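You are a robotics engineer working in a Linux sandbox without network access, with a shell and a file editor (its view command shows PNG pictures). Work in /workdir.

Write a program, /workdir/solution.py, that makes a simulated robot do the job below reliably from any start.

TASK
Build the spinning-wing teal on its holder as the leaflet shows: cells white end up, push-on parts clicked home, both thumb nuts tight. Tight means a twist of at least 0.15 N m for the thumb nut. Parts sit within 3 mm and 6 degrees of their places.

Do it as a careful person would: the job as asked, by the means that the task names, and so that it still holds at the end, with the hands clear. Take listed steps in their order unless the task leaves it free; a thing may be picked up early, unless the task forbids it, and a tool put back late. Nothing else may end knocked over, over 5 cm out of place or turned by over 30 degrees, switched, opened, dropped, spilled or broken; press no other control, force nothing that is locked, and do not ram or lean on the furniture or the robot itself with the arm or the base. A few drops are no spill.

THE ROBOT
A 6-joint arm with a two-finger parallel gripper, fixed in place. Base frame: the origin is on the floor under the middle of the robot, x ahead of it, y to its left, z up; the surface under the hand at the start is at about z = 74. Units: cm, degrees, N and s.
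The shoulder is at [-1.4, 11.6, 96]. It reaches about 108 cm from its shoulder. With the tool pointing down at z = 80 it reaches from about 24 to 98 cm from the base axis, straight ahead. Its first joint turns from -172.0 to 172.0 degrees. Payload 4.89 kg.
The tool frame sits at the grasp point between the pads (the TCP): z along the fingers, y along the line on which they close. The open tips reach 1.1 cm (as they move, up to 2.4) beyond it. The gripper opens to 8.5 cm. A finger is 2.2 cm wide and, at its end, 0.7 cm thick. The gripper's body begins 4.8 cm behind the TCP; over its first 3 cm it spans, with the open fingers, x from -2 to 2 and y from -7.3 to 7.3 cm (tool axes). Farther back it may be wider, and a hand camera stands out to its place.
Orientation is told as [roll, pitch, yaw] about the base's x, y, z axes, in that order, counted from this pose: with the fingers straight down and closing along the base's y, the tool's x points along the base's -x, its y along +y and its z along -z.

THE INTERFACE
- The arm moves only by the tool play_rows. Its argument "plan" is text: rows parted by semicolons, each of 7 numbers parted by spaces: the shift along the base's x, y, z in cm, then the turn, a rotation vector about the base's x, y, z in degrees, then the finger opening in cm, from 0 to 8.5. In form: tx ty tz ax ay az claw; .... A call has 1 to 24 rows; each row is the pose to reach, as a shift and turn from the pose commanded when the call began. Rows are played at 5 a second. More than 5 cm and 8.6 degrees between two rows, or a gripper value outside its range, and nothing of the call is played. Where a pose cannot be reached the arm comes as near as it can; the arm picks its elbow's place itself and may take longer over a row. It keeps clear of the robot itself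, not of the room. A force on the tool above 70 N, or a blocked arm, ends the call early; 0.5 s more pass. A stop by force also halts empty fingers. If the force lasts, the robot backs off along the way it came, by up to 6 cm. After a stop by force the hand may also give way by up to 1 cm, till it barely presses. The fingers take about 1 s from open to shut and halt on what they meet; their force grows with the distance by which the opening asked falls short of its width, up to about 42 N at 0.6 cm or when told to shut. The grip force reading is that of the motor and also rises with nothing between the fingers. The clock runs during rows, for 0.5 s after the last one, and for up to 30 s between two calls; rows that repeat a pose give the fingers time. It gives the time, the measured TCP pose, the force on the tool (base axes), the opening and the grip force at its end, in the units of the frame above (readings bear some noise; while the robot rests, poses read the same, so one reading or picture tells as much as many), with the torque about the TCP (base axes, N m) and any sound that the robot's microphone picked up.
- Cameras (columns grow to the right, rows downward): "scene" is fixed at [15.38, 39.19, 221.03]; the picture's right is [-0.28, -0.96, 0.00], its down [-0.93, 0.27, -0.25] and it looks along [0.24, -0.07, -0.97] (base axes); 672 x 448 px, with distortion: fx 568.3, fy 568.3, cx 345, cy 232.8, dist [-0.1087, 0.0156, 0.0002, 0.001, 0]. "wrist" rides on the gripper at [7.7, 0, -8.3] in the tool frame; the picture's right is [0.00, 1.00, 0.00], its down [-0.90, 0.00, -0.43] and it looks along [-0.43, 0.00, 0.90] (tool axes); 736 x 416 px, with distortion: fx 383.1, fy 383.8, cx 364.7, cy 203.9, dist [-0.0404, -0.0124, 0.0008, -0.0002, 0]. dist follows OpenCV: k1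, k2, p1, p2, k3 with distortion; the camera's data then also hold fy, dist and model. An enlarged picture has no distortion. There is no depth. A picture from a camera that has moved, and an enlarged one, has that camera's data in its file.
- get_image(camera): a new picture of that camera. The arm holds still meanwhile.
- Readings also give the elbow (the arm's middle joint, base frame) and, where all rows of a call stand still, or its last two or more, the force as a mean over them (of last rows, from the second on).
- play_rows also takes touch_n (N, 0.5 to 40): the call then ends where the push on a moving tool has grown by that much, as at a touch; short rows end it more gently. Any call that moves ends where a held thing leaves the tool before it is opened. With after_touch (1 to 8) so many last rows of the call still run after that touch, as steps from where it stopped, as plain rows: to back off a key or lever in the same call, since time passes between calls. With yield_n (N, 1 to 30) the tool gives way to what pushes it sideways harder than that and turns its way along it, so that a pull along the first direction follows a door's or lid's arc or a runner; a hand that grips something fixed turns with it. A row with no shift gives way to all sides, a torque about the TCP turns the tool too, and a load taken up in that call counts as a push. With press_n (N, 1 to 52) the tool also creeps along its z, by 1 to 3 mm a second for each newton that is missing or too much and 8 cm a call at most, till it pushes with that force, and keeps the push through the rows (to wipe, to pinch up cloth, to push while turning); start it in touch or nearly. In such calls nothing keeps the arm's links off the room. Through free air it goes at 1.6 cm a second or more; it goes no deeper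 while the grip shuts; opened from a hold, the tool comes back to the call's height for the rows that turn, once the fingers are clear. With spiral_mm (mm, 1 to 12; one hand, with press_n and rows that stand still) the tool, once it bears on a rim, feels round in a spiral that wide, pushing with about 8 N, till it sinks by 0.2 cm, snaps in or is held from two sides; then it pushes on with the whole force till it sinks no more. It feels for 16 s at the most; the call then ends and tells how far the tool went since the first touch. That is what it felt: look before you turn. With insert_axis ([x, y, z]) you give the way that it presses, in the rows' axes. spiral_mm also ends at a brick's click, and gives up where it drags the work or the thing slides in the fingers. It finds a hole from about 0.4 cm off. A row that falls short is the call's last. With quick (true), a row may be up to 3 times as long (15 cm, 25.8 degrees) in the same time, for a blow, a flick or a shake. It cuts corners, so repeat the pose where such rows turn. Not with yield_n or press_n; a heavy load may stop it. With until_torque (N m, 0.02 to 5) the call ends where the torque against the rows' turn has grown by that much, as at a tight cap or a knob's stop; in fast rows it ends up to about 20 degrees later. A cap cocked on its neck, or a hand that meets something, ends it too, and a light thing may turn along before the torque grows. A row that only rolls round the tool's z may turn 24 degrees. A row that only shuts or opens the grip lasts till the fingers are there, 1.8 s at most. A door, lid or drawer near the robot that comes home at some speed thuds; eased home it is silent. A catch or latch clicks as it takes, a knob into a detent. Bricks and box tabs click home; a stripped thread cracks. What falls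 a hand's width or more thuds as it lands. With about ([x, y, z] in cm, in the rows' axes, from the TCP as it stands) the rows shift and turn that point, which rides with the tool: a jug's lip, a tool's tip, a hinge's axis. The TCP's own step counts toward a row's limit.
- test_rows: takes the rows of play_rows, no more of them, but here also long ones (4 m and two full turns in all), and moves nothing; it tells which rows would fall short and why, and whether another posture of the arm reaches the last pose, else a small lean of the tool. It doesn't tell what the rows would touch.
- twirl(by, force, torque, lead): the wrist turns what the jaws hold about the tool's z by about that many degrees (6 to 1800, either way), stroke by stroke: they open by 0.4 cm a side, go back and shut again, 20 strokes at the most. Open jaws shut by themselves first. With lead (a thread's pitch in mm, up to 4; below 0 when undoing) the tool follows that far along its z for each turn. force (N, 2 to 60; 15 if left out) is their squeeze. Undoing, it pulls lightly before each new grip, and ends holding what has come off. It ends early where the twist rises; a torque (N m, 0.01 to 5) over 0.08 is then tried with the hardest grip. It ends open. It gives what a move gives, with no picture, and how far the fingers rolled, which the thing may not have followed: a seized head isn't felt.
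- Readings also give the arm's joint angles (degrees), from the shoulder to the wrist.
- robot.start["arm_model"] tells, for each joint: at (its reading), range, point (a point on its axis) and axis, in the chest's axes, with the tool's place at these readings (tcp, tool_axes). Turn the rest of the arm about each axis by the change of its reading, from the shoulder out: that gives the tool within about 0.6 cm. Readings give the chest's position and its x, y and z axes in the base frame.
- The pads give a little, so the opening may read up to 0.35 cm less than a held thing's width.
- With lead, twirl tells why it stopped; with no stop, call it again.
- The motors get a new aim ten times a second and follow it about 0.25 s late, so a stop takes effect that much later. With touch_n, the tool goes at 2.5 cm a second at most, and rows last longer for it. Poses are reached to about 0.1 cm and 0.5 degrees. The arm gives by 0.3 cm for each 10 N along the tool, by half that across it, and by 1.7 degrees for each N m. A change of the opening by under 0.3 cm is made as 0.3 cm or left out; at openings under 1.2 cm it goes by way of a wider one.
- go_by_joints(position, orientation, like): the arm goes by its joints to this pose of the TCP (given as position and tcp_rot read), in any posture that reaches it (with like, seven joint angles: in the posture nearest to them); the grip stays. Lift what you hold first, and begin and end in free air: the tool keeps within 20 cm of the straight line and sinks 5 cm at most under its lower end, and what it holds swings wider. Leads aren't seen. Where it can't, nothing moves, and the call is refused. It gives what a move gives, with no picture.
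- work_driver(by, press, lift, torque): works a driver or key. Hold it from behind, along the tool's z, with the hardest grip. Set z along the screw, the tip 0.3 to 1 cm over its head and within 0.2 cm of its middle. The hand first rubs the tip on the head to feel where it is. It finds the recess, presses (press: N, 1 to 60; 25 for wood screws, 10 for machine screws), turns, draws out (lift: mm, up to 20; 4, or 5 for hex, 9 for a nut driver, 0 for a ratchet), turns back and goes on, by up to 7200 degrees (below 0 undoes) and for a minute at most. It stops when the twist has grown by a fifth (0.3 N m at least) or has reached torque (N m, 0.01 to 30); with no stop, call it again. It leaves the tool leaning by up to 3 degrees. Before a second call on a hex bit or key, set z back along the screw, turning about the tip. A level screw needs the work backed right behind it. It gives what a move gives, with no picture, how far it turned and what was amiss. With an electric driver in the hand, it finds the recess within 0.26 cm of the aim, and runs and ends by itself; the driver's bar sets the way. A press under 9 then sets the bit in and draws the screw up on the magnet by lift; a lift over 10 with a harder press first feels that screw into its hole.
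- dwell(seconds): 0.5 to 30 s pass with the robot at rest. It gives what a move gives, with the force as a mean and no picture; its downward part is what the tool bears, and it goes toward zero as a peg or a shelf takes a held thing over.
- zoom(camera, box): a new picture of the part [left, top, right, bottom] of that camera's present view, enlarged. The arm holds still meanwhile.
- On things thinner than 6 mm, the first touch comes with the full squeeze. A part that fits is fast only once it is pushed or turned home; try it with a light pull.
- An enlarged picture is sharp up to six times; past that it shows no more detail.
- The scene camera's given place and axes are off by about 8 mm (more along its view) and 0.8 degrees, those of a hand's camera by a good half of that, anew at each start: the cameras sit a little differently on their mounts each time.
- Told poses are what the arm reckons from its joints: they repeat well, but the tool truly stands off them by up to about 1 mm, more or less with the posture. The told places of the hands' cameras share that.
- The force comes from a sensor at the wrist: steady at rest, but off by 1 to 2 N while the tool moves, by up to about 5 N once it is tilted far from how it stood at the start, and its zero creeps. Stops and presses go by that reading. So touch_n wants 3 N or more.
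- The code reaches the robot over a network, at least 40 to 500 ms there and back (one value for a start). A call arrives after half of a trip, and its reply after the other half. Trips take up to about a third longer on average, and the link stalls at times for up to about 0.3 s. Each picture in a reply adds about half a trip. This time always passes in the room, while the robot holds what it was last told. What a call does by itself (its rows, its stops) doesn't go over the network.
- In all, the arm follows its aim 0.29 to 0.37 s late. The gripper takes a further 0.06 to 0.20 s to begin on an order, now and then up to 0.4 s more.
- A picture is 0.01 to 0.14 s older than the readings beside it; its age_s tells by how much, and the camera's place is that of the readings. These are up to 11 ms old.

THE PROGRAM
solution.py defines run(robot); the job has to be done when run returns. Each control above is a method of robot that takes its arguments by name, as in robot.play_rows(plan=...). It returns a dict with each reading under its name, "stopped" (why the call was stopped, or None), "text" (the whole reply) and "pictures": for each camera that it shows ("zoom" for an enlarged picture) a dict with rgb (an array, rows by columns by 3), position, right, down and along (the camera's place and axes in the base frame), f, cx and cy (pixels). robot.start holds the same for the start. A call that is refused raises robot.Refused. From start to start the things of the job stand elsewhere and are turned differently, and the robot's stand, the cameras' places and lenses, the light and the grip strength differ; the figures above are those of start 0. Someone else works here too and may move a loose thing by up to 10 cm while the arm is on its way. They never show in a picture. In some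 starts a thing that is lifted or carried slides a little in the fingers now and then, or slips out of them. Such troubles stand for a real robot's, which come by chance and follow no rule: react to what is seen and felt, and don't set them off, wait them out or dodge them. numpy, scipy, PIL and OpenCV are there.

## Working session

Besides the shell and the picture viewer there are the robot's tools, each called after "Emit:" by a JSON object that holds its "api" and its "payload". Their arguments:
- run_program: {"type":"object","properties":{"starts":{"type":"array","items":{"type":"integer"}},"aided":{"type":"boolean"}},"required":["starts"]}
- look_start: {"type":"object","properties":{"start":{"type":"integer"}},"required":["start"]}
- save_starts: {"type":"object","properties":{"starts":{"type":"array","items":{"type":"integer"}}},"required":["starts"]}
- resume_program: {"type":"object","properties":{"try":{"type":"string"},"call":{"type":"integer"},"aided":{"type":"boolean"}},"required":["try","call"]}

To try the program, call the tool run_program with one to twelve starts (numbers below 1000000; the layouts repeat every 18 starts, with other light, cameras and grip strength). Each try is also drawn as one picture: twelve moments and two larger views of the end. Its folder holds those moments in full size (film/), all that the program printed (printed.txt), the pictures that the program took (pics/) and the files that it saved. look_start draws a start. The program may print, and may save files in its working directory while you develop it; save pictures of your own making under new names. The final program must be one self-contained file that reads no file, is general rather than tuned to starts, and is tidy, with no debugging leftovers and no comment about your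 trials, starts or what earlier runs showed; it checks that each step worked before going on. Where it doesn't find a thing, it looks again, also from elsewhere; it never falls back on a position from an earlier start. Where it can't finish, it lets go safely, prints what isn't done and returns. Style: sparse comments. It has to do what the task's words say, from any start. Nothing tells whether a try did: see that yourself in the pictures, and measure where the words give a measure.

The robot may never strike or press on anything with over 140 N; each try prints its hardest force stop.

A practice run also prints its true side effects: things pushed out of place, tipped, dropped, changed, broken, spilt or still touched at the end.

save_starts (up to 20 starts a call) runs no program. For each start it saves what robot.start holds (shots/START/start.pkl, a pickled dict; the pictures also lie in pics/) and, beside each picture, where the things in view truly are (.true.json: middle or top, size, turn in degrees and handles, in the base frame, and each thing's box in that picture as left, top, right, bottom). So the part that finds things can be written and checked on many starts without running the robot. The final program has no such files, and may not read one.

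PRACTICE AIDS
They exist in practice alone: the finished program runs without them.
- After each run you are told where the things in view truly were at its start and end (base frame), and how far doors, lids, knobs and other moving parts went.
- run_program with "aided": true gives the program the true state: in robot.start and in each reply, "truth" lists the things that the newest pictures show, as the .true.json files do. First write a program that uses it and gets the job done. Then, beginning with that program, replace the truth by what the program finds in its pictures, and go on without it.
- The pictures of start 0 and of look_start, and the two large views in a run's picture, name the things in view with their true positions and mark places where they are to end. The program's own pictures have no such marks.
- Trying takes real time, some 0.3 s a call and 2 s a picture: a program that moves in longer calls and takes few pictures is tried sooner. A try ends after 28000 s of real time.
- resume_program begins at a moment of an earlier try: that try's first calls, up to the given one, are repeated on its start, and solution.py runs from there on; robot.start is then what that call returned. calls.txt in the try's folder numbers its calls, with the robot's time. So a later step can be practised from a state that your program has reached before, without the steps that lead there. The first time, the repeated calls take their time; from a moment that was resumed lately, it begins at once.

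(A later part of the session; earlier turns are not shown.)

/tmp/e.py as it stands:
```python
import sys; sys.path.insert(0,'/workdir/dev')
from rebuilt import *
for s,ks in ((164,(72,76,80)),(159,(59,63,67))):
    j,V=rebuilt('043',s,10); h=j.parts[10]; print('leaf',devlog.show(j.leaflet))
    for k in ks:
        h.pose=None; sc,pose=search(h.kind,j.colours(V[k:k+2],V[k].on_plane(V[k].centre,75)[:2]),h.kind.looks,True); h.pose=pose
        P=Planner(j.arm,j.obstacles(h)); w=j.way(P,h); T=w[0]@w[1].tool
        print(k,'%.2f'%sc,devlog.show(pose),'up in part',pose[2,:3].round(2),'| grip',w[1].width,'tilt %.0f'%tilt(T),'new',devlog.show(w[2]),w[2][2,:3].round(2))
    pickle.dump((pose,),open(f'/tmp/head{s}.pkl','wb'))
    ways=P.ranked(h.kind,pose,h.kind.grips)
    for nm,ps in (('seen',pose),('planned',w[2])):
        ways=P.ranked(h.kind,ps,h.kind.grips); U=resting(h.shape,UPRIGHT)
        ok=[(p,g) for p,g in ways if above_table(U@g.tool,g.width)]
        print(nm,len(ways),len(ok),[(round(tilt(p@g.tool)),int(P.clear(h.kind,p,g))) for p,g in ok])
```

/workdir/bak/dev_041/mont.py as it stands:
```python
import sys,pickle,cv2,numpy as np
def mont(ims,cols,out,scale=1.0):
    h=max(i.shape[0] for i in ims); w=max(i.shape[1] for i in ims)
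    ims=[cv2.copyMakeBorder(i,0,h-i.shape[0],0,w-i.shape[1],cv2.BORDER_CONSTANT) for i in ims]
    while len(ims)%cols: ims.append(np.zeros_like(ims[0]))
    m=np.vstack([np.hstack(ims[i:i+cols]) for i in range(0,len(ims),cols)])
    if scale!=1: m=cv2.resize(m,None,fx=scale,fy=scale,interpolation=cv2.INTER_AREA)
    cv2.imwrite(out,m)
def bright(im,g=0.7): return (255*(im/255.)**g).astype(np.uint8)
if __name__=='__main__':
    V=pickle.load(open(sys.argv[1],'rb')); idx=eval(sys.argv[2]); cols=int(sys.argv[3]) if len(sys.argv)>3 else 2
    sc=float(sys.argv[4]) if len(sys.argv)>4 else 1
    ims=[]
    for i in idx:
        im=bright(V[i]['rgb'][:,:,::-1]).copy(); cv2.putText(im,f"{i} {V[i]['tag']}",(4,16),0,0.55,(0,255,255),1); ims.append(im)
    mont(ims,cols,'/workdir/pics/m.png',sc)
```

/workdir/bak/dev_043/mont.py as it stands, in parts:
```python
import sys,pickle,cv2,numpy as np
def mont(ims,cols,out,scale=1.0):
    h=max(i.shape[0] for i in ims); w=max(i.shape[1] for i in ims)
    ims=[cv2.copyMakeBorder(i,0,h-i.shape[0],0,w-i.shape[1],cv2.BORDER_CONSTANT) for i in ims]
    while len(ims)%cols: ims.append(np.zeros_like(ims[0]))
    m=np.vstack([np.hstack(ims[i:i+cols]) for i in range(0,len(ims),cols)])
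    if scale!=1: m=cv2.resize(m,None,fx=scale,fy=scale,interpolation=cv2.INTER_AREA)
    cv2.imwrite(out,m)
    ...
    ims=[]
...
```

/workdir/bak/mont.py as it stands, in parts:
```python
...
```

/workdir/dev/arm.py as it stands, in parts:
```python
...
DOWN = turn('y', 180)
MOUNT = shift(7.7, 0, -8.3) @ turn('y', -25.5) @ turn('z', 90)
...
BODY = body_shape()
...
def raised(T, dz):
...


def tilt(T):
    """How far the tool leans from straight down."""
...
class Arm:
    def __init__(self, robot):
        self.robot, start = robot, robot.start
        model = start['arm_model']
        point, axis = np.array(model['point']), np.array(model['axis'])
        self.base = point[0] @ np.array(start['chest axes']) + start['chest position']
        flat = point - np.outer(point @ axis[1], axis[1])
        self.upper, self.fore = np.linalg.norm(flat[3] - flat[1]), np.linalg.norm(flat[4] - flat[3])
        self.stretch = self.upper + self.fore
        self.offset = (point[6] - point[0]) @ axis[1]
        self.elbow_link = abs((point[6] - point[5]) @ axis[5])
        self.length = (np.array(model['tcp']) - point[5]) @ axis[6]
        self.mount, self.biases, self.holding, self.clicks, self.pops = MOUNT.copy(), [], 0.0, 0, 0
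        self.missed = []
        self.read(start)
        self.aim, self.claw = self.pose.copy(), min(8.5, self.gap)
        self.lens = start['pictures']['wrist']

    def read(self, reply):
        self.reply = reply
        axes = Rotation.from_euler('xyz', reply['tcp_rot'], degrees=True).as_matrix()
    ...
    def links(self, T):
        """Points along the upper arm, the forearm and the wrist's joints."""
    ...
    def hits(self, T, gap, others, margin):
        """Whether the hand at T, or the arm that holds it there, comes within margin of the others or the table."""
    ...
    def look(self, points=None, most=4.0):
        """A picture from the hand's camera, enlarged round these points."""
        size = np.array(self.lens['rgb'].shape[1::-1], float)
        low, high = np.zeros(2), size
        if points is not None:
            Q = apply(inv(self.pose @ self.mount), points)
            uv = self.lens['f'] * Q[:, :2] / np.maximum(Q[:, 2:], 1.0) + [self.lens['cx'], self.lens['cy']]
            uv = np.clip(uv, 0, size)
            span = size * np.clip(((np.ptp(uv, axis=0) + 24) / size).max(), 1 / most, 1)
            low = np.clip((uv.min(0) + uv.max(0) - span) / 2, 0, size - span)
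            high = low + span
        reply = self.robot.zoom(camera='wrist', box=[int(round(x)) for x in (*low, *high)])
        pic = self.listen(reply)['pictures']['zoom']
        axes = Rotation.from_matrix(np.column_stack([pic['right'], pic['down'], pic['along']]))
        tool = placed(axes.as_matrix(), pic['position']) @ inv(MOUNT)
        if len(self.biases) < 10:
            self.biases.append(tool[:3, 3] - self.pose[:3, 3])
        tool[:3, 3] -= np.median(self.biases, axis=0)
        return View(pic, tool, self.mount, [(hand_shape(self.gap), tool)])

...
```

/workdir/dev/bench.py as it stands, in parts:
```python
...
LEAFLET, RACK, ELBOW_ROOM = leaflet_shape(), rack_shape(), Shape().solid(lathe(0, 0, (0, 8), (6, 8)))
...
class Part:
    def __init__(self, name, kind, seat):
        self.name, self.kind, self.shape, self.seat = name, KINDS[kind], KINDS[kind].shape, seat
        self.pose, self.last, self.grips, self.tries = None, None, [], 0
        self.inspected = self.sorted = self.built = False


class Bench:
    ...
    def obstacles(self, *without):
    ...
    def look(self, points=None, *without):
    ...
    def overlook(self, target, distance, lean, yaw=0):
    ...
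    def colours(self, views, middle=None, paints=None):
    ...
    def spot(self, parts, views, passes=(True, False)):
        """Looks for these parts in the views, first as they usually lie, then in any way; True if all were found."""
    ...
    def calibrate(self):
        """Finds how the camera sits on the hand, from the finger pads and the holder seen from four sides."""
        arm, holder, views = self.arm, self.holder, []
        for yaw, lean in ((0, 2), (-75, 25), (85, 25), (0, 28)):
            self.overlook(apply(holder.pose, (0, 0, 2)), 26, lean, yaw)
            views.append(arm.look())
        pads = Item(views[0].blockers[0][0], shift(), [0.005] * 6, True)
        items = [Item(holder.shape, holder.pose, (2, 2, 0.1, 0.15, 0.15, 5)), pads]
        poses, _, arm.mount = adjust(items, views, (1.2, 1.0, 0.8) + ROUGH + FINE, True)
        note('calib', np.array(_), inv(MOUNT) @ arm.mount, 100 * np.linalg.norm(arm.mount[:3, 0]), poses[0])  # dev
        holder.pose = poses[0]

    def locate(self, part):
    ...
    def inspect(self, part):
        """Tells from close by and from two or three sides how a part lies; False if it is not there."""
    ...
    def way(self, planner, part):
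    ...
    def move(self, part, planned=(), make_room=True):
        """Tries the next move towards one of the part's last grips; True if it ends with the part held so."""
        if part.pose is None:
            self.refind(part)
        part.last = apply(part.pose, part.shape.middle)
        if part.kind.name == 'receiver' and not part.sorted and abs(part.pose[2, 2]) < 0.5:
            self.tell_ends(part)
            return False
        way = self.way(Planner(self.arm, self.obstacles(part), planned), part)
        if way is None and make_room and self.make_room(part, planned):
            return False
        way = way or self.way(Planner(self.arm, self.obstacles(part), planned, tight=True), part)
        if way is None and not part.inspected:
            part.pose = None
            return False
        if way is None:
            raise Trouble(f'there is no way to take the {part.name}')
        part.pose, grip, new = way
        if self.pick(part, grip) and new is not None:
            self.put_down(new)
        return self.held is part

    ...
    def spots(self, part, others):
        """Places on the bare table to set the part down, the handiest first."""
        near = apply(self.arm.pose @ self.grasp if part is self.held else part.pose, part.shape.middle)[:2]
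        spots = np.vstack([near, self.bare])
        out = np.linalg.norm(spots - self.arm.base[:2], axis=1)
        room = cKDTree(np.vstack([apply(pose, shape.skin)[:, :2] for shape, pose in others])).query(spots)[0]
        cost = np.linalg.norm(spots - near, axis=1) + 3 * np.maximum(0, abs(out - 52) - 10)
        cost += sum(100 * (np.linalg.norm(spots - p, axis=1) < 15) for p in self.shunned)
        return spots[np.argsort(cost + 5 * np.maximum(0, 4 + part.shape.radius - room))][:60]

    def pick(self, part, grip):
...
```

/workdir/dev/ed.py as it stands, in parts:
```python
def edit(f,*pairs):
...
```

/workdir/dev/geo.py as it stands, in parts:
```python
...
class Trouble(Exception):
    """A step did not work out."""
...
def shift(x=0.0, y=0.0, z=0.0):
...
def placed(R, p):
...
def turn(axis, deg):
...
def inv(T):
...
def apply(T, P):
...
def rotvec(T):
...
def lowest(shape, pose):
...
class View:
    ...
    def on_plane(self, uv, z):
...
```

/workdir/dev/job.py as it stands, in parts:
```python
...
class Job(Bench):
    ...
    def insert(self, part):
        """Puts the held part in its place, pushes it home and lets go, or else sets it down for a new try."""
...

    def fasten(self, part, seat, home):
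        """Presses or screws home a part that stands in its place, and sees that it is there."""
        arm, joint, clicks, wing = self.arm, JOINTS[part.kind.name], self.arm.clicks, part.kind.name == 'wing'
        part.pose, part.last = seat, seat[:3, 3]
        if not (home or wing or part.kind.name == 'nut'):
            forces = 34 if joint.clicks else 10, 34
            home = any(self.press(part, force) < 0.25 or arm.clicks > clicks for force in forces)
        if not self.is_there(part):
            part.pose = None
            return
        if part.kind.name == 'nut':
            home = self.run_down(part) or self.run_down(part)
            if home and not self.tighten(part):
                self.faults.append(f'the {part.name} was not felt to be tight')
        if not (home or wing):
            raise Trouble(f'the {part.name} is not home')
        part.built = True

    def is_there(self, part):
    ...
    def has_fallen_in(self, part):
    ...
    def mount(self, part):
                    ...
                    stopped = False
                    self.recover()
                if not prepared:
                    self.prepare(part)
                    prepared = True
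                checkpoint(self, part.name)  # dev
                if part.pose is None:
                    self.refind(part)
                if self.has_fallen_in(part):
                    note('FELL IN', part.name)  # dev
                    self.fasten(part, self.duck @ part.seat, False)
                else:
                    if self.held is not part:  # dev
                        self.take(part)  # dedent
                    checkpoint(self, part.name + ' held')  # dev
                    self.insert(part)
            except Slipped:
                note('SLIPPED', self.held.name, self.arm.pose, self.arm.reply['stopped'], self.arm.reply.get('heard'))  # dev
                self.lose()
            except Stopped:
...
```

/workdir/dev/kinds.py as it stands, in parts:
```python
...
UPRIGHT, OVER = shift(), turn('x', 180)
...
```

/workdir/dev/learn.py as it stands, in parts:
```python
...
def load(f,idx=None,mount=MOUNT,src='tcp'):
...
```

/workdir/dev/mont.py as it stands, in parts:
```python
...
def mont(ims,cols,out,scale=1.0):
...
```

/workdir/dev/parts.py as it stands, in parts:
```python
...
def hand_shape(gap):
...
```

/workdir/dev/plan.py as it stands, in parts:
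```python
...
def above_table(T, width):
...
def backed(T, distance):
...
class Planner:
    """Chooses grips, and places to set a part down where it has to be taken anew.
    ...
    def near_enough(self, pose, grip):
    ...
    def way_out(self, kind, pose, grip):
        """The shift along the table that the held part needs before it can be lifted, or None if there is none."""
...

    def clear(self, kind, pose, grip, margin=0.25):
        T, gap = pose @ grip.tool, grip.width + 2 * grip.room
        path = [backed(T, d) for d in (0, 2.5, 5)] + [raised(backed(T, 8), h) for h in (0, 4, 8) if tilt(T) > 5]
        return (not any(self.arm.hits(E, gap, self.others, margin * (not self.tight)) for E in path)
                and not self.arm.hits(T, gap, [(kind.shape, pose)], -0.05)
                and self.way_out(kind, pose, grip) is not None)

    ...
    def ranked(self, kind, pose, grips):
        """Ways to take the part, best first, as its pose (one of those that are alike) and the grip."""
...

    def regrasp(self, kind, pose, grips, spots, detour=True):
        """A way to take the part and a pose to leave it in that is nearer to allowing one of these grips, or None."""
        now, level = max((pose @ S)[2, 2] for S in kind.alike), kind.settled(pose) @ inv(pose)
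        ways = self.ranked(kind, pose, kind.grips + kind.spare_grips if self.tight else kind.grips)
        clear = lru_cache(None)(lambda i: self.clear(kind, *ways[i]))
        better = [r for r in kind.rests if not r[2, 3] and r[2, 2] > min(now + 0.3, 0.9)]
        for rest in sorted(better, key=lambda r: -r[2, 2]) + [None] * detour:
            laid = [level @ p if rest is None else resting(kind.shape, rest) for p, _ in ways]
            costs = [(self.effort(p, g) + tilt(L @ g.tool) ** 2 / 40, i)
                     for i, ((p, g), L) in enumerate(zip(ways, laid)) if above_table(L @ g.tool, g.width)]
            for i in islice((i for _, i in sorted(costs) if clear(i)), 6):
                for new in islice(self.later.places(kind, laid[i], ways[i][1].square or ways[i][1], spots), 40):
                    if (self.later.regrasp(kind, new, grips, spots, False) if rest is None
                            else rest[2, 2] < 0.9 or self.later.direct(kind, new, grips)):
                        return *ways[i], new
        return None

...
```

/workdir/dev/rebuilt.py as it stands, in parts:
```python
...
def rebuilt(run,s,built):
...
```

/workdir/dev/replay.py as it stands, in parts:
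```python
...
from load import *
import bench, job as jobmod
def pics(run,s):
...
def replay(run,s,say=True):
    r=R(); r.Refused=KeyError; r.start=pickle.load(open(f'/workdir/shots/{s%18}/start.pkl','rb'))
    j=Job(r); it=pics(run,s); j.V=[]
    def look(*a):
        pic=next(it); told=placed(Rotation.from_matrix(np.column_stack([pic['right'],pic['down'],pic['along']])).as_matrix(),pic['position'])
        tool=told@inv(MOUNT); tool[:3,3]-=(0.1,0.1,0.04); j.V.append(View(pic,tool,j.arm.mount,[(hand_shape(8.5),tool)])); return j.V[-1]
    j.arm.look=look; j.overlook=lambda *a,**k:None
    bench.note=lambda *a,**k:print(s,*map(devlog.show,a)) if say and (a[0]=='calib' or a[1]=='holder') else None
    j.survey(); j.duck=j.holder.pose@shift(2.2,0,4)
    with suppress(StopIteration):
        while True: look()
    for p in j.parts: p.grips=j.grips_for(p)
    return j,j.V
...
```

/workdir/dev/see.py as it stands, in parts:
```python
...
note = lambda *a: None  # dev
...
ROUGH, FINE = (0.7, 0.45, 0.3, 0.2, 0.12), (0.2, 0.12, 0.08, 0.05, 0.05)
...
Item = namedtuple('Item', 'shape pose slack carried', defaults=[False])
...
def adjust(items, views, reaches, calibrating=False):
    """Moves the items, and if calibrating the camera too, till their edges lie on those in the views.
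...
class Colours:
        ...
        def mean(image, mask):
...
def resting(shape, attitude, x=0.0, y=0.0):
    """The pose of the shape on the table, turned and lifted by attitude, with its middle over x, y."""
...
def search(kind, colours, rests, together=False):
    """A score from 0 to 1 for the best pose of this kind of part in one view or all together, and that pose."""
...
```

```bash
cd /workdir && cp bak/dev_043/see.py bak/dev_043/bench.py dev/ && python3 - <<'E'
import sys; sys.path.insert(0,'dev')
from ed import *
edit('arm.py',
'''        self.lens = start['pictures']['wrist']
''','''        self.lens = start['pictures']['wrist']
        ahead = (self.lens['position'] - (self.pose @ MOUNT)[:3, 3]) @ self.lens['along']
        self.told_mount = MOUNT @ shift(0, 0, ahead)
''',
"pic['position']) @ inv(MOUNT)","pic['position']) @ inv(self.told_mount)")
edit('bench.py',
'''        arm, holder, views = self.arm, self.holder, []
        for yaw, lean in ((0, 2), (-75, 25), (85, 25), (0, 28)):
            self.overlook(apply(holder.pose, (0, 0, 2)), 26, lean, yaw)
            views.append(arm.look())
        pads = Item(views[0].blockers[0][0], shift(), [0.005] * 6, True)
        items = [Item(holder.shape, holder.pose, (2, 2, 0.1, 0.15, 0.15, 5)), pads]
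        poses, _, arm.mount = adjust(items, views, (1.2, 1.0, 0.8) + ROUGH + FINE, (0.6, 0.6, 0.8, 0.7, 0.7, 0.7))
        note('calib', np.array(_), inv(MOUNT) @ arm.mount, poses[0])  # dev
        holder.pose = poses[0]
''','''        arm, holder = self.arm, self.holder
        for enough in (0.6, 0.5, 0.3):
            views = []
            for yaw, lean in ((0, 2), (-75, 25), (85, 25), (0, 28)):
                self.overlook(apply(holder.pose, (0, 0, 2)), 26, lean, yaw)
                views.append(arm.look())
            pads = Item(views[0].blockers[0][0], shift(), [0.005] * 6, True)
            items = [Item(holder.shape, holder.pose, (2, 2, 0.1, 0.15, 0.15, 5)), pads]
            poses, scores, mount = adjust(items, views, (1.2, 1.0, 0.8) + ROUGH + FINE, (0.6, 0.6, 0.8, 0.7, 0.7, 0.7))
            note('calib', np.array(scores), inv(MOUNT) @ mount, poses[0], inv(MOUNT) @ arm.told_mount)  # dev
            if scores[0] > enough:
                holder.pose, arm.mount = poses[0], mount
                return
            holder.pose = None
            if not self.spot([holder], views):
                break
        raise Trouble('the holder was not seen clearly')
''')
edit('replay.py',"r.start=pickle.load(open(f'/workdir/shots/{s%18}/start.pkl','rb'))","r.start=pickle.load(open(f'/workdir/shots/{s if os.path.exists(f\"/workdir/shots/{s}\") else s%18}/start.pkl','rb'))",
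"tool=told@inv(MOUNT); tool[:3,3]-=(0.1,0.1,0.04)","tool=told@inv(j.arm.told_mount); tool[:3,3]-=b",
"j=Job(r); it=pics(run,s); j.V=[]","j=Job(r); it=pics(run,s); j.V=[]; b=j.arm.lens['position']-(j.arm.pose@j.arm.told_mount)[:3,3]",
"import bench,","import os, bench,")
E
diff bak/dev_043/job.py dev/job.py; for s in 159 163; do python3 dev/replay.py 043 $s & done; wait; python3 /tmp/e.py 2>&1 | cut -c1-400
```

```text
163 spot holder 0.79 <65.86 23.82 73.99|-0.0 -0.0 -179.9>
163 calib [0.85 0.90] <0.04 0.12 -1.01|-0.4 0.0 0.1> <66.80 23.95 73.99|-0.1 -0.1 -180.0> <-0.00 0.00 0.24|0.0 0.0 -0.0>
159 spot holder 0.80 <51.35 13.93 73.98|-0.0 0.0 -179.8>
159 calib [0.85 0.89] <0.41 0.28 -1.03|-0.2 -0.2 0.2> <51.79 13.96 74.01|0.2 0.0 180.0> <0.00 -0.00 0.95|0.0 0.0 -0.0>
calib [0.86 0.92] <61.68 28.92 74.00|0.1 0.1 180.0>
leaf <84.18 29.92 74.00|0.0 0.0 0.0>
72 0.89 <71.62 10.46 75.61|45.1 100.8 103.5> up in part [0.06 1.   0.  ] | grip 7.75 tilt 4 new <68.55 14.18 75.71|84.9 35.2 35.2> [0. 1. 0.]
76 0.89 <71.58 10.44 75.58|45.3 100.6 103.2> up in part [ 0.06  1.   -0.  ] | grip 7.75 tilt 4 new <71.58 10.44 75.71|41.8 100.8 100.8> [0. 1. 0.]
80 0.89 <71.63 10.52 75.62|45.3 100.7 103.5> up in part [0.06 1.   0.  ] | grip 7.75 tilt 4 new <68.56 14.24 75.71|84.9 35.2 35.2> [-0.  1.  0.]
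seen 252 18 [(36, 0), (36, 0), (36, 0), (36, 0), (36, 0), (36, 0), (45, 0), (36, 0), (36, 0), (45, 0), (45, 0), (36, 0), (36, 0), (45, 0), (45, 0), (45, 0), (45, 0), (45, 0)]
planned 288 30 [(36, 0), (36, 0), (36, 1), (36, 0), (36, 1), (36, 0), (45, 0), (36, 1), (36, 0), (45, 0), (45, 0), (36, 1), (36, 0), (45, 0), (45, 0), (45, 0), (54, 0), (45, 0), (45, 0), (54, 0), (54, 0), (45, 0), (45, 0), (54, 0), (54, 0), (54, 0), (54, 0), (54, 0), (54, 0), (54, 0)]
calib [0.47 0.9 ] <51.83 13.97 73.93|-0.0 -0.1 180.0>
leaf <71.83 13.97 73.93|0.0 0.0 0.0>
59 0.68 <54.84 24.79 75.37|54.9 89.7 92.8> up in part [0.05 1.   0.01] | grip 7.75 tilt 3 new <59.44 27.63 75.71|41.8 -100.8 -100.8> [0. 1. 0.]
63 0.68 <54.85 24.81 75.39|54.8 89.7 92.8> up in part [0.05 1.   0.01] | grip 7.75 tilt 36 new <54.19 29.07 74.00|0.0 0.0 -30.0> [0. 0. 1.]
67 0.69 <54.86 24.81 75.48|54.5 89.8 93.1> up in part [0.05 1.   0.01] | grip 7.75 tilt 36 new <54.53 26.47 74.00|0.0 0.0 45.0> [0. 0. 1.]
seen 231 15 [(36, 0), (36, 1), (36, 1), (45, 0), (45, 0), (36, 1), (36, 0), (45, 0), (36, 1), (45, 0), (45, 0), (54, 0), (54, 0), (45, 0), (54, 0)]
planned 228 228 [(0, 1), (9, 1), (9, 0), (0, 1), (0, 1), (9, 1), (9, 1), (18, 1), (9, 0), (9, 0), (0, 1), (9, 1), (18, 0), (18, 1), (18, 1), (9, 1), (0, 1), (0, 1), (9, 1), (9, 1), (18, 0), (18, 0), (27, 1), (18, 0), (9, 1), (9, 1), (18, 1), (27, 1), (27, 1), (18, 0), (18, 1), (27, 0), (18, 1), (18, 1), (0, 1), (27, 0), (27, 0), (27, 0), (9, 1), (36, 1), (9, 1), (0, 1), (0, 1), (0, 1), (0, 1), (27
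```

```bash
cd /workdir && cat > /tmp/e2.py <<'E'
import sys; sys.path.insert(0,'/workdir/dev')
from rebuilt import *
j,V=rebuilt('043',164,10); h=j.parts[10]
h.pose=None; k=76; sc,pose=search(h.kind,j.colours(V[k:k+2],V[k].on_plane(V[k].centre,75)[:2]),h.kind.looks,True); h.pose=pose
P=Planner(j.arm,j.obstacles(h)); w=j.way(P,h); U=resting(h.shape,UPRIGHT)
names={id(p.shape):p.name for p in [*j.parts,j.holder]}; names[id(LEAFLET)]='leaflet'; names[id(RACK)]='rack'
for p,g in P.ranked(h.kind,w[2],h.kind.grips):
    if above_table(U@g.tool,g.width) and P.clear(h.kind,p,g):
        for nm,ps in (('plan',p),('seen',pose)):
            T=ps@g.tool; gap=g.width+2*g.room
            path = [backed(T, d) for d in (0, 2.5, 5)] + [raised(backed(T, 8), h) for h in (0, 4, 8)]
            print(nm,g.width,round(tilt(T)),'near',P.near_enough(ps,g),'tips %.2f body %.2f links %.2f'%(lowest(hand_shape(round(g.width,1)),T)-74,lowest(BODY,T)-74,j.arm.links(T)[:,2].min()-74),
              [(names[id(o[0])],min([m for m in (0,.25,.5,.75,1,1.5,2) if any(j.arm.hits(E,gap,[o],m) for E in path)])) for o in P.others if any(j.arm.hits(E,gap,[o],2) for E in path)],P.way_out(h.kind,ps,g) is not None)
E
python3 /tmp/e2.py
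```

```text
calib [0.86 0.92] <61.68 28.92 74.00|0.1 0.1 180.0>
plan 7.75 36 near True tips 0.79 body 5.09 links 21.97 [('belly shell', 1), ('back shell', 1.5), ('leaflet', 0.5)] True
seen 7.75 36 near True tips 0.51 body 4.62 links 21.93 [('belly shell', 1), ('back shell', 2), ('leaflet', 0)] True
plan 7.75 36 near True tips 1.12 body 5.41 links 22.01 [('belly shell', 0.75), ('back shell', 1.5), ('leaflet', 0.5)] True
seen 7.75 36 near True tips 0.84 body 4.95 links 22.01 [('belly shell', 1), ('back shell', 2), ('leaflet', 0)] True
```

```bash
cd /workdir && python3 - <<'E'
import sys; sys.path.insert(0,'dev')
from ed import *
edit('plan.py',
"def regrasp(self, kind, pose, grips, spots, detour=True):","def regrasp(self, kind, pose, grips, spots, detour=True, margin=0.25):",
"lambda i: self.clear(kind, *ways[i]))","lambda i: self.clear(kind, *ways[i], margin))",
"self.later.regrasp(kind, new, grips, spots, False) if rest is None","self.later.regrasp(kind, new, grips, spots, False, margin + (not self.tight)) if rest is None",
"def clear(self, kind, pose, grip, margin=0.25):","def clear(self, kind, pose, grip, margin):")
edit('bench.py',
"        self.pose, self.last, self.grips, self.tries = None, None, [], 0\n","        self.pose, self.last, self.grips, self.left_at, self.tries = None, None, [], [], 0\n",
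"""for p in self.shunned)
""","""for p in self.shunned)
        cost += sum(20 * (np.linalg.norm(spots - p, axis=1) < 6) for p in part.left_at[:-1])
""",
"""        part.last = apply(part.pose, part.shape.middle)
        if self.inspect(part) and""","""        part.last = apply(part.pose, part.shape.middle)
        part.left_at.append(part.last[:2])
        if self.inspect(part) and""")
edit('job.py',
"""                if self.has_fallen_in(part):
                    note('FELL IN', part.name)  # dev
                    self.fasten(part, self.duck @ part.seat, False)
""","""                if self.has_fallen_in(part):
                    note('FELL IN', part.name)  # dev
                    self.fasten(part, self.duck @ part.seat, False, seen=True)
""",
"def fasten(self, part, seat, home):","def fasten(self, part, seat, home, seen=False):",
"        if not self.is_there(part):\n","        if not (wing and seen or self.is_there(part)):\n")
E
sed -i 's/P.clear(h.kind,p,g)/P.clear(h.kind,p,g,.25)/' /tmp/e.py /tmp/e2.py; cat dev/m.sh; cat > /tmp/e3.py <<'E'
import sys; sys.path.insert(0,'/workdir/dev')
from rebuilt import *
j,V=rebuilt('043',164,10); h=j.parts[10]
h.pose=None; k=76; sc,pose=search(h.kind,j.colours(V[k:k+2],V[k].on_plane(V[k].centre,75)[:2]),h.kind.looks,True)
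for tl in (-3.5,0,7.5,-7.5):
    h.pose=pose; h.left_at=[]; o=[]
    for n in range(6):
        t=time.time(); w=j.way(Planner(j.arm,j.obstacles(h)),h)
        if w is None: o.append('NONE'); break
        if w[2] is None: o.append('direct'); break
        c=apply(w[2],h.shape.middle); o.append('%.0f,%.0f up%.0f (%.1fs)'%(*c[:2],w[2][2,2],time.time()-t)); h.left_at.append(c[:2])
        h.pose=w[2] if w[2][2,2]>.9 else resting(h.shape,placed((w[2]@turn('z',tl))[:3,:3],(0,0,0)),*c[:2])
    print(tl,o)
E
python3 /tmp/e3.py; sh dev/m.sh
```

```text
export OMP_NUM_THREADS=1; cd /workdir/dev; (python3 mock.py $@ 0 1 2 3 4 5 6 7 8 > /tmp/m1.txt 2>&1 & python3 mock.py $@ 9 10 11 12 13 14 15 16 17 > /tmp/m2.txt 2>&1; wait); cat /tmp/m1.txt /tmp/m2.txt
calib [0.86 0.92] <61.68 28.92 74.00|0.1 0.1 180.0>
-3.5 ['72,14 up0 (2.1s)', '72,14 up1 (0.2s)', 'direct']
0 ['72,14 up0 (1.9s)', '72,14 up1 (0.2s)', 'direct']
7.5 ['72,14 up0 (2.0s)', '72,14 up1 (0.2s)', 'direct']
-7.5 ['72,14 up0 (2.0s)', '72,14 up1 (0.2s)', 'direct']
0 15s 1423 moto>0@43,6 cell>0@42,24 bell moto rece36>53@69,2 rece cell brid tail back nut head44>45@57,6 head wing
1 23s 1506 tail>0@56,37 bell moto rece35>36@70,13 rece36>53@72,12 rece cell cell26>26@44,48 cell brid tail back nut head>0@66,9 head36>54@70,7 head wing
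2 26s 1775 moto>0@45,15 bell moto rece>0@68,12 rece44>45@66,12 rece cell cell8>8@42,50 cell brid tail back nut8>8@42,50 nut nut17>17@42,50 nut head>0@57,17 head36>54@57,15 head wing
3 64s 1504 cell>0@46,30 tail>0@64,13 head44>45@43,38 bell moto rece>0@47,14 rece44>45@49,14 rece cell brid tail back29 nut9>8@52,38 nut head wing
4 25s 1520 moto>0@57,4 cell>0@42,26 bell moto rece>0@69,7 rece44>45@68,5 rece cell brid tail back nut head36>54@70,4 head wing
5 15s 1475 bell moto rece44>45@58,2 rece cell brid tail>0@60,2 tail back nut nut8>8@44,48 nut head>0@60,2 head36>54@66,2 head wing
6 15s 1503 moto>0@56,-6 cell>0@50,0 tail>0@41,12 head>0@71,-2 bell moto rece44>45@45,-8 rece cell brid tail back nut head44>45@69,-8 head wing
7 12s 1395 bell moto rece>0@53,0 rece36>54@52,-2 rece cell brid tail>0@53,-4 tail back nut head44>45@55,-3 head wing
8 13s 1385 tail>0@48,8 bell moto4 rece>0@67,29 rece44>45@65,30 rece cell brid tail back nut head44>45@64,-9 head wing
9 14s 1461 rece36>53@66,4 bell moto rece cell brid tail>0@48,4 tail back nut nut8>8@42,50 nut head>0@69,6 head44>45@69,5 head wing
10 16s 1497 moto>0@55,0 cell>0@68,4 head36>54@66,-1 bell moto rece>0@34,23 rece44>45@36,24 rece cell brid tail back nut head wing
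11 21s 1611 moto>0@42,22 bell moto rece27>27@47,8 rece36>53@46,9 rece cell brid9>8@42,50 brid tail back nut head>0@71,11 head44>45@74,7 head wing
12 23s 1524 wing motor~holder moto>0@66,-2 bell moto rece>0@66,-1 rece44>45@63,-2 rece cell brid tail back nut head9>8@63,1 head44>45@64,-4 head wing
13 16s 1493 head36>54@53,49 bell4 moto rece>0@29,-10 rece44>45@50,-2 rece cell brid tail>0@58,-9 tail back nut head wing
14 13s 1438 bell moto rece44>45@59,10 rece cell brid tail back nut8>8@48,44 nut head>0@69,13 head44>45@69,11 head wing
15 46s 1474 rece27>27@60,-10 bell moto rece44>45@61,-11 rece cell brid tail>0@65,-11 tail back nut head>0@53,26 head44>45@52,28 head wing
16 10s 1391 tail>0@70,7 bell moto rece>0@64,0 rece44>45@66,0 rece cell brid tail back nut head44>45@69,6 head wing
17 10s 1357 bell moto rece44>45@60,10 rece cell brid tail back nut nut8>8@48,44 nut head44>45@70,10 head wing
```

Emit:
{"api": "save_starts", "payload": {"starts": [5000,5001,5002,5003,5004,5005,5006,5007,5008,5009,5010,5011,5012,5013,5014,5015,5016,5017,5018,5019]}}

```text
shots/5000: start.pkl, pics/000_scene.true.json, pics/000_wrist.true.json
shots/5001: start.pkl, pics/000_scene.true.json, pics/000_wrist.true.json
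shots/5002: start.pkl, pics/000_scene.true.json, pics/000_wrist.true.json
shots/5003: start.pkl, pics/000_scene.true.json, pics/000_wrist.true.json
shots/5004: start.pkl, pics/000_scene.true.json, pics/000_wrist.true.json
shots/5005: start.pkl, pics/000_scene.true.json, pics/000_wrist.true.json
shots/5006: start.pkl, pics/000_scene.true.json, pics/000_wrist.true.json
shots/5007: start.pkl, pics/000_scene.true.json, pics/000_wrist.true.json
shots/5008: start.pkl, pics/000_scene.true.json, pics/000_wrist.true.json
shots/5009: start.pkl, pics/000_scene.true.json, pics/000_wrist.true.json
shots/5010: start.pkl, pics/000_scene.true.json, pics/000_wrist.true.json
shots/5011: start.pkl, pics/000_scene.true.json, pics/000_wrist.true.json
shots/5012: start.pkl, pics/000_scene.true.json, pics/000_wrist.true.json
shots/5013: start.pkl, pics/000_scene.true.json, pics/000_wrist.true.json
shots/5014: start.pkl, pics/000_scene.true.json, pics/000_wrist.true.json
shots/5015: start.pkl, pics/000_scene.true.json, pics/000_wrist.true.json
shots/5016: start.pkl, pics/000_scene.true.json, pics/000_wrist.true.json
shots/5017: start.pkl, pics/000_scene.true.json, pics/000_wrist.true.json
shots/5018: start.pkl, pics/000_scene.true.json, pics/000_wrist.true.json
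shots/5019: start.pkl, pics/000_scene.true.json, pics/000_wrist.true.json
```

Emit:
{"api": "save_starts", "payload": {"starts": [5020,5021,5022,5023,5024,5025,5026,5027,5028,5029,5030,5031,5032,5033,5034,5035,5036,5037,5038,5039]}}

```text
shots/5020: start.pkl, pics/000_scene.true.json, pics/000_wrist.true.json
shots/5021: start.pkl, pics/000_scene.true.json, pics/000_wrist.true.json
shots/5022: start.pkl, pics/000_scene.true.json, pics/000_wrist.true.json
shots/5023: start.pkl, pics/000_scene.true.json, pics/000_wrist.true.json
shots/5024: start.pkl, pics/000_scene.true.json, pics/000_wrist.true.json
shots/5025: start.pkl, pics/000_scene.true.json, pics/000_wrist.true.json
shots/5026: start.pkl, pics/000_scene.true.json, pics/000_wrist.true.json
shots/5027: start.pkl, pics/000_scene.true.json, pics/000_wrist.true.json
shots/5028: start.pkl, pics/000_scene.true.json, pics/000_wrist.true.json
shots/5029: start.pkl, pics/000_scene.true.json, pics/000_wrist.true.json
shots/5030: start.pkl, pics/000_scene.true.json, pics/000_wrist.true.json
shots/5031: start.pkl, pics/000_scene.true.json, pics/000_wrist.true.json
shots/5032: start.pkl, pics/000_scene.true.json, pics/000_wrist.true.json
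shots/5033: start.pkl, pics/000_scene.true.json, pics/000_wrist.true.json
shots/5034: start.pkl, pics/000_scene.true.json, pics/000_wrist.true.json
shots/5035: start.pkl, pics/000_scene.true.json, pics/000_wrist.true.json
shots/5036: start.pkl, pics/000_scene.true.json, pics/000_wrist.true.json
shots/5037: start.pkl, pics/000_scene.true.json, pics/000_wrist.true.json
shots/5038: start.pkl, pics/000_scene.true.json, pics/000_wrist.true.json
shots/5039: start.pkl, pics/000_scene.true.json, pics/000_wrist.true.json
```

Emit:
{"api": "save_starts", "payload": {"starts": [5040,5041,5042,5043,5044,5045,5046,5047,5048,5049,5050,5051,5052,5053,5054,5055,5056,5057,5058,5059]}}

```text
shots/5040: start.pkl, pics/000_scene.true.json, pics/000_wrist.true.json
shots/5041: start.pkl, pics/000_scene.true.json, pics/000_wrist.true.json
shots/5042: start.pkl, pics/000_scene.true.json, pics/000_wrist.true.json
shots/5043: start.pkl, pics/000_scene.true.json, pics/000_wrist.true.json
shots/5044: start.pkl, pics/000_scene.true.json, pics/000_wrist.true.json
shots/5045: start.pkl, pics/000_scene.true.json, pics/000_wrist.true.json
shots/5046: start.pkl, pics/000_scene.true.json, pics/000_wrist.true.json
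shots/5047: start.pkl, pics/000_scene.true.json, pics/000_wrist.true.json
shots/5048: start.pkl, pics/000_scene.true.json, pics/000_wrist.true.json
shots/5049: start.pkl, pics/000_scene.true.json, pics/000_wrist.true.json
shots/5050: start.pkl, pics/000_scene.true.json, pics/000_wrist.true.json
shots/5051: start.pkl, pics/000_scene.true.json, pics/000_wrist.true.json
shots/5052: start.pkl, pics/000_scene.true.json, pics/000_wrist.true.json
shots/5053: start.pkl, pics/000_scene.true.json, pics/000_wrist.true.json
shots/5054: start.pkl, pics/000_scene.true.json, pics/000_wrist.true.json
shots/5055: start.pkl, pics/000_scene.true.json, pics/000_wrist.true.json
shots/5056: start.pkl, pics/000_scene.true.json, pics/000_wrist.true.json
shots/5057: start.pkl, pics/000_scene.true.json, pics/000_wrist.true.json
shots/5058: start.pkl, pics/000_scene.true.json, pics/000_wrist.true.json
shots/5059: start.pkl, pics/000_scene.true.json, pics/000_wrist.true.json
```

```bash
cd /workdir && cat > /tmp/g4.py <<'E'
import sys; sys.path.insert(0,'/workdir/dev')
from replay import *
from mont import mont
A=[];ims=[]
for s in range(5000,5060):
    st=pickle.load(open(f'/workdir/shots/{s}/start.pkl','rb')); pic=st['pictures']['wrist']
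    T=placed(Rotation.from_euler('xyz',st['tcp_rot'],degrees=True).as_matrix(),st['position'])@DOWN
    told=placed(Rotation.from_matrix(np.column_stack([pic['right'],pic['down'],pic['along']])).as_matrix(),pic['position'])
    D=inv(MOUNT)@inv(T)@told; rgb=pic['rgb'].reshape(-1,3).astype(float); top=rgb[rgb.sum(1)>np.percentile(rgb.sum(1),50)]; m=np.median(top,0)
    g=cv2.cvtColor(pic['rgb'],cv2.COLOR_RGB2GRAY).astype(np.float32); noise=np.median(abs(g-cv2.GaussianBlur(g,(0,0),1.5)))
    A.append([s,*D[:3,3],np.linalg.norm(rotvec(D)),*st['position'],*st['tcp_rot'],st['finger_gap'],pic['f'],pic['rgb'].shape[1],st['chest position'][2],m.mean(),np.log(m[0]/m[1]),np.log(m[2]/m[1]),noise,(rgb.max(1)>253).mean()])
    ims.append(pic['rgb'][:,:,::-1].copy())
A=np.array(A); np.set_printoptions(suppress=True,linewidth=200,precision=2)
for n,c in zip('s dx dy dz drot x y z r p yaw gap f w chest bright rg bg noise sat'.split(),A.T): print(n,np.percentile(c,[0,5,50,95,100]),int(A[c.argmin(),0]),int(A[c.argmax(),0]))
print(A[abs(A[:,3])>0.12][:,:4])
mont(ims,8,'/workdir/pics/m.png',0.26)
E
python3 /tmp/g4.py
```

```text
s [5000.   5002.95 5029.5  5056.05 5059.  ] 5000 5059
dx [-0.15 -0.13  0.02  0.14  0.16] 5031 5059
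dy [-0.1  -0.1   0.03  0.14  0.15] 5003 5006
dz [-0.11 -0.08 -0.01  0.04  0.56] 5029 5046
drot [0.02 0.04 0.08 0.18 0.19] 5049 5020
x [ 6.08  9.17 45.16 61.79 64.08] 5018 5038
y [-17.59  -7.61  27.16  57.6   60.66] 5010 5000
z [ 99.6  100.43 104.79 110.24 110.47] 5011 5013
r [-0.1 -0.1  0.   0.1  0.1] 5026 5003
p [-0.2 -0.1  0.   0.1  0.1] 5056 5004
yaw [-0.1 -0.1  0.   0.1  0.2] 5006 5003
gap [8.5  8.51 8.52 8.53 8.53] 5005 5008
f [383.1 383.1 383.1 383.1 383.1] 5000 5000
w [736. 736. 736. 736. 736.] 5000 5000
chest [95.97 95.99 96.   96.02 96.02] 5022 5000
bright [107.33 115.82 156.17 192.18 208.  ] 5014 5057
rg [-0.01  0.03  0.09  0.19  0.26] 5038 5009
bg [-0.4  -0.33 -0.22 -0.12 -0.08] 5006 5053
noise [0.59 0.64 0.98 1.8  1.85] 5000 5034
sat [0.   0.   0.   0.   0.03] 5000 5057
[[5046.      0.13    0.02    0.56]]
```

View /workdir/pics/m.png

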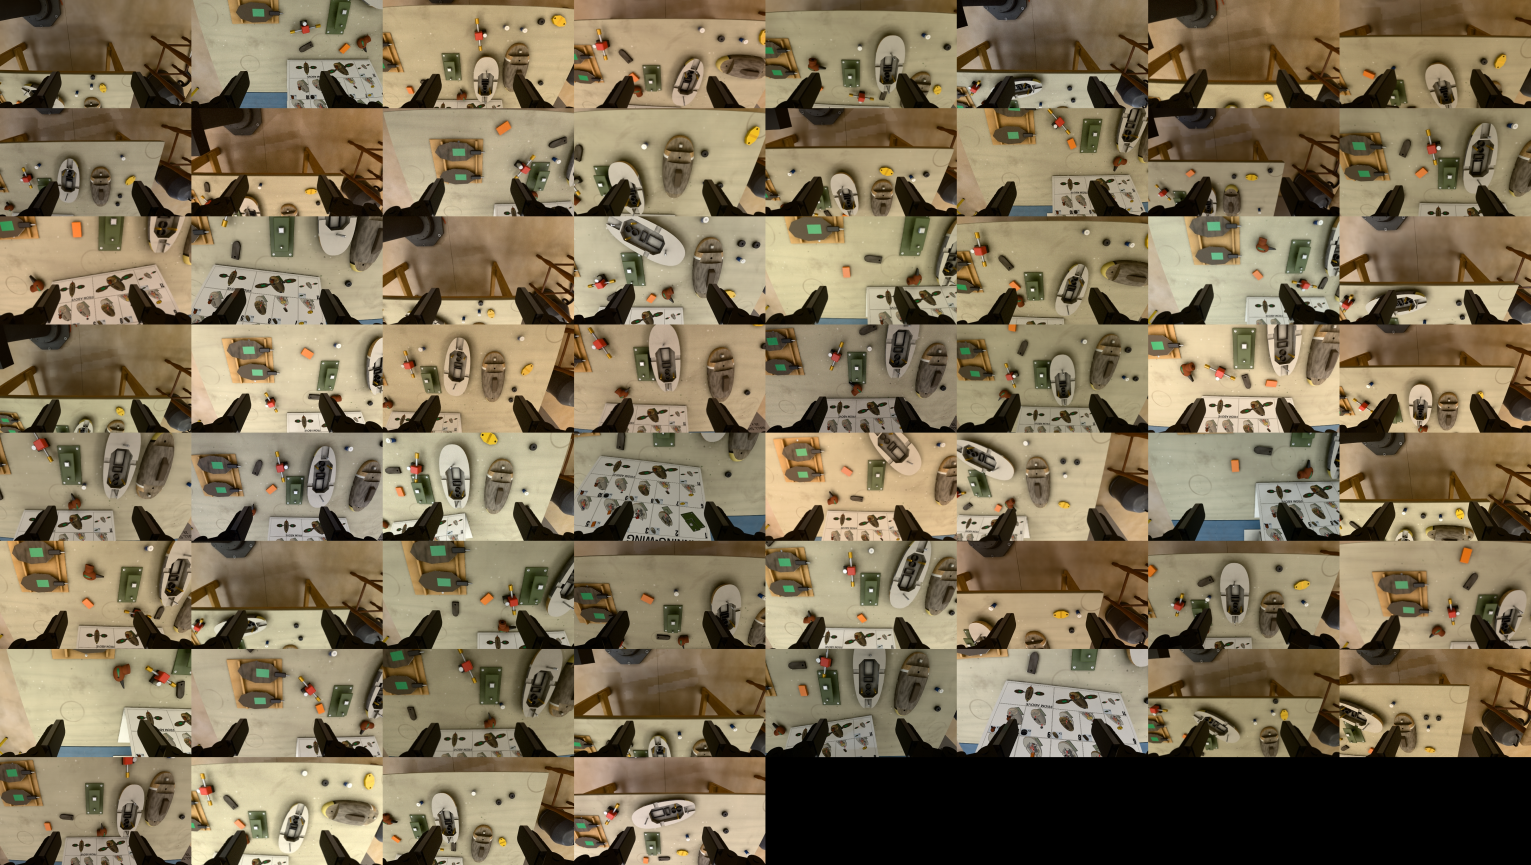

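```bash
cd /workdir && ls dev/drops.txt 2>&1; cp dev/devsol.py solution.py; cat solution.py
```

```text
ls: cannot access 'dev/drops.txt': No such file or directory
import sys; sys.path.insert(0,'/workdir/dev')
from job import *
import devlog
def run(robot): devlog.session(robot,Job,lambda j:j.work())
```

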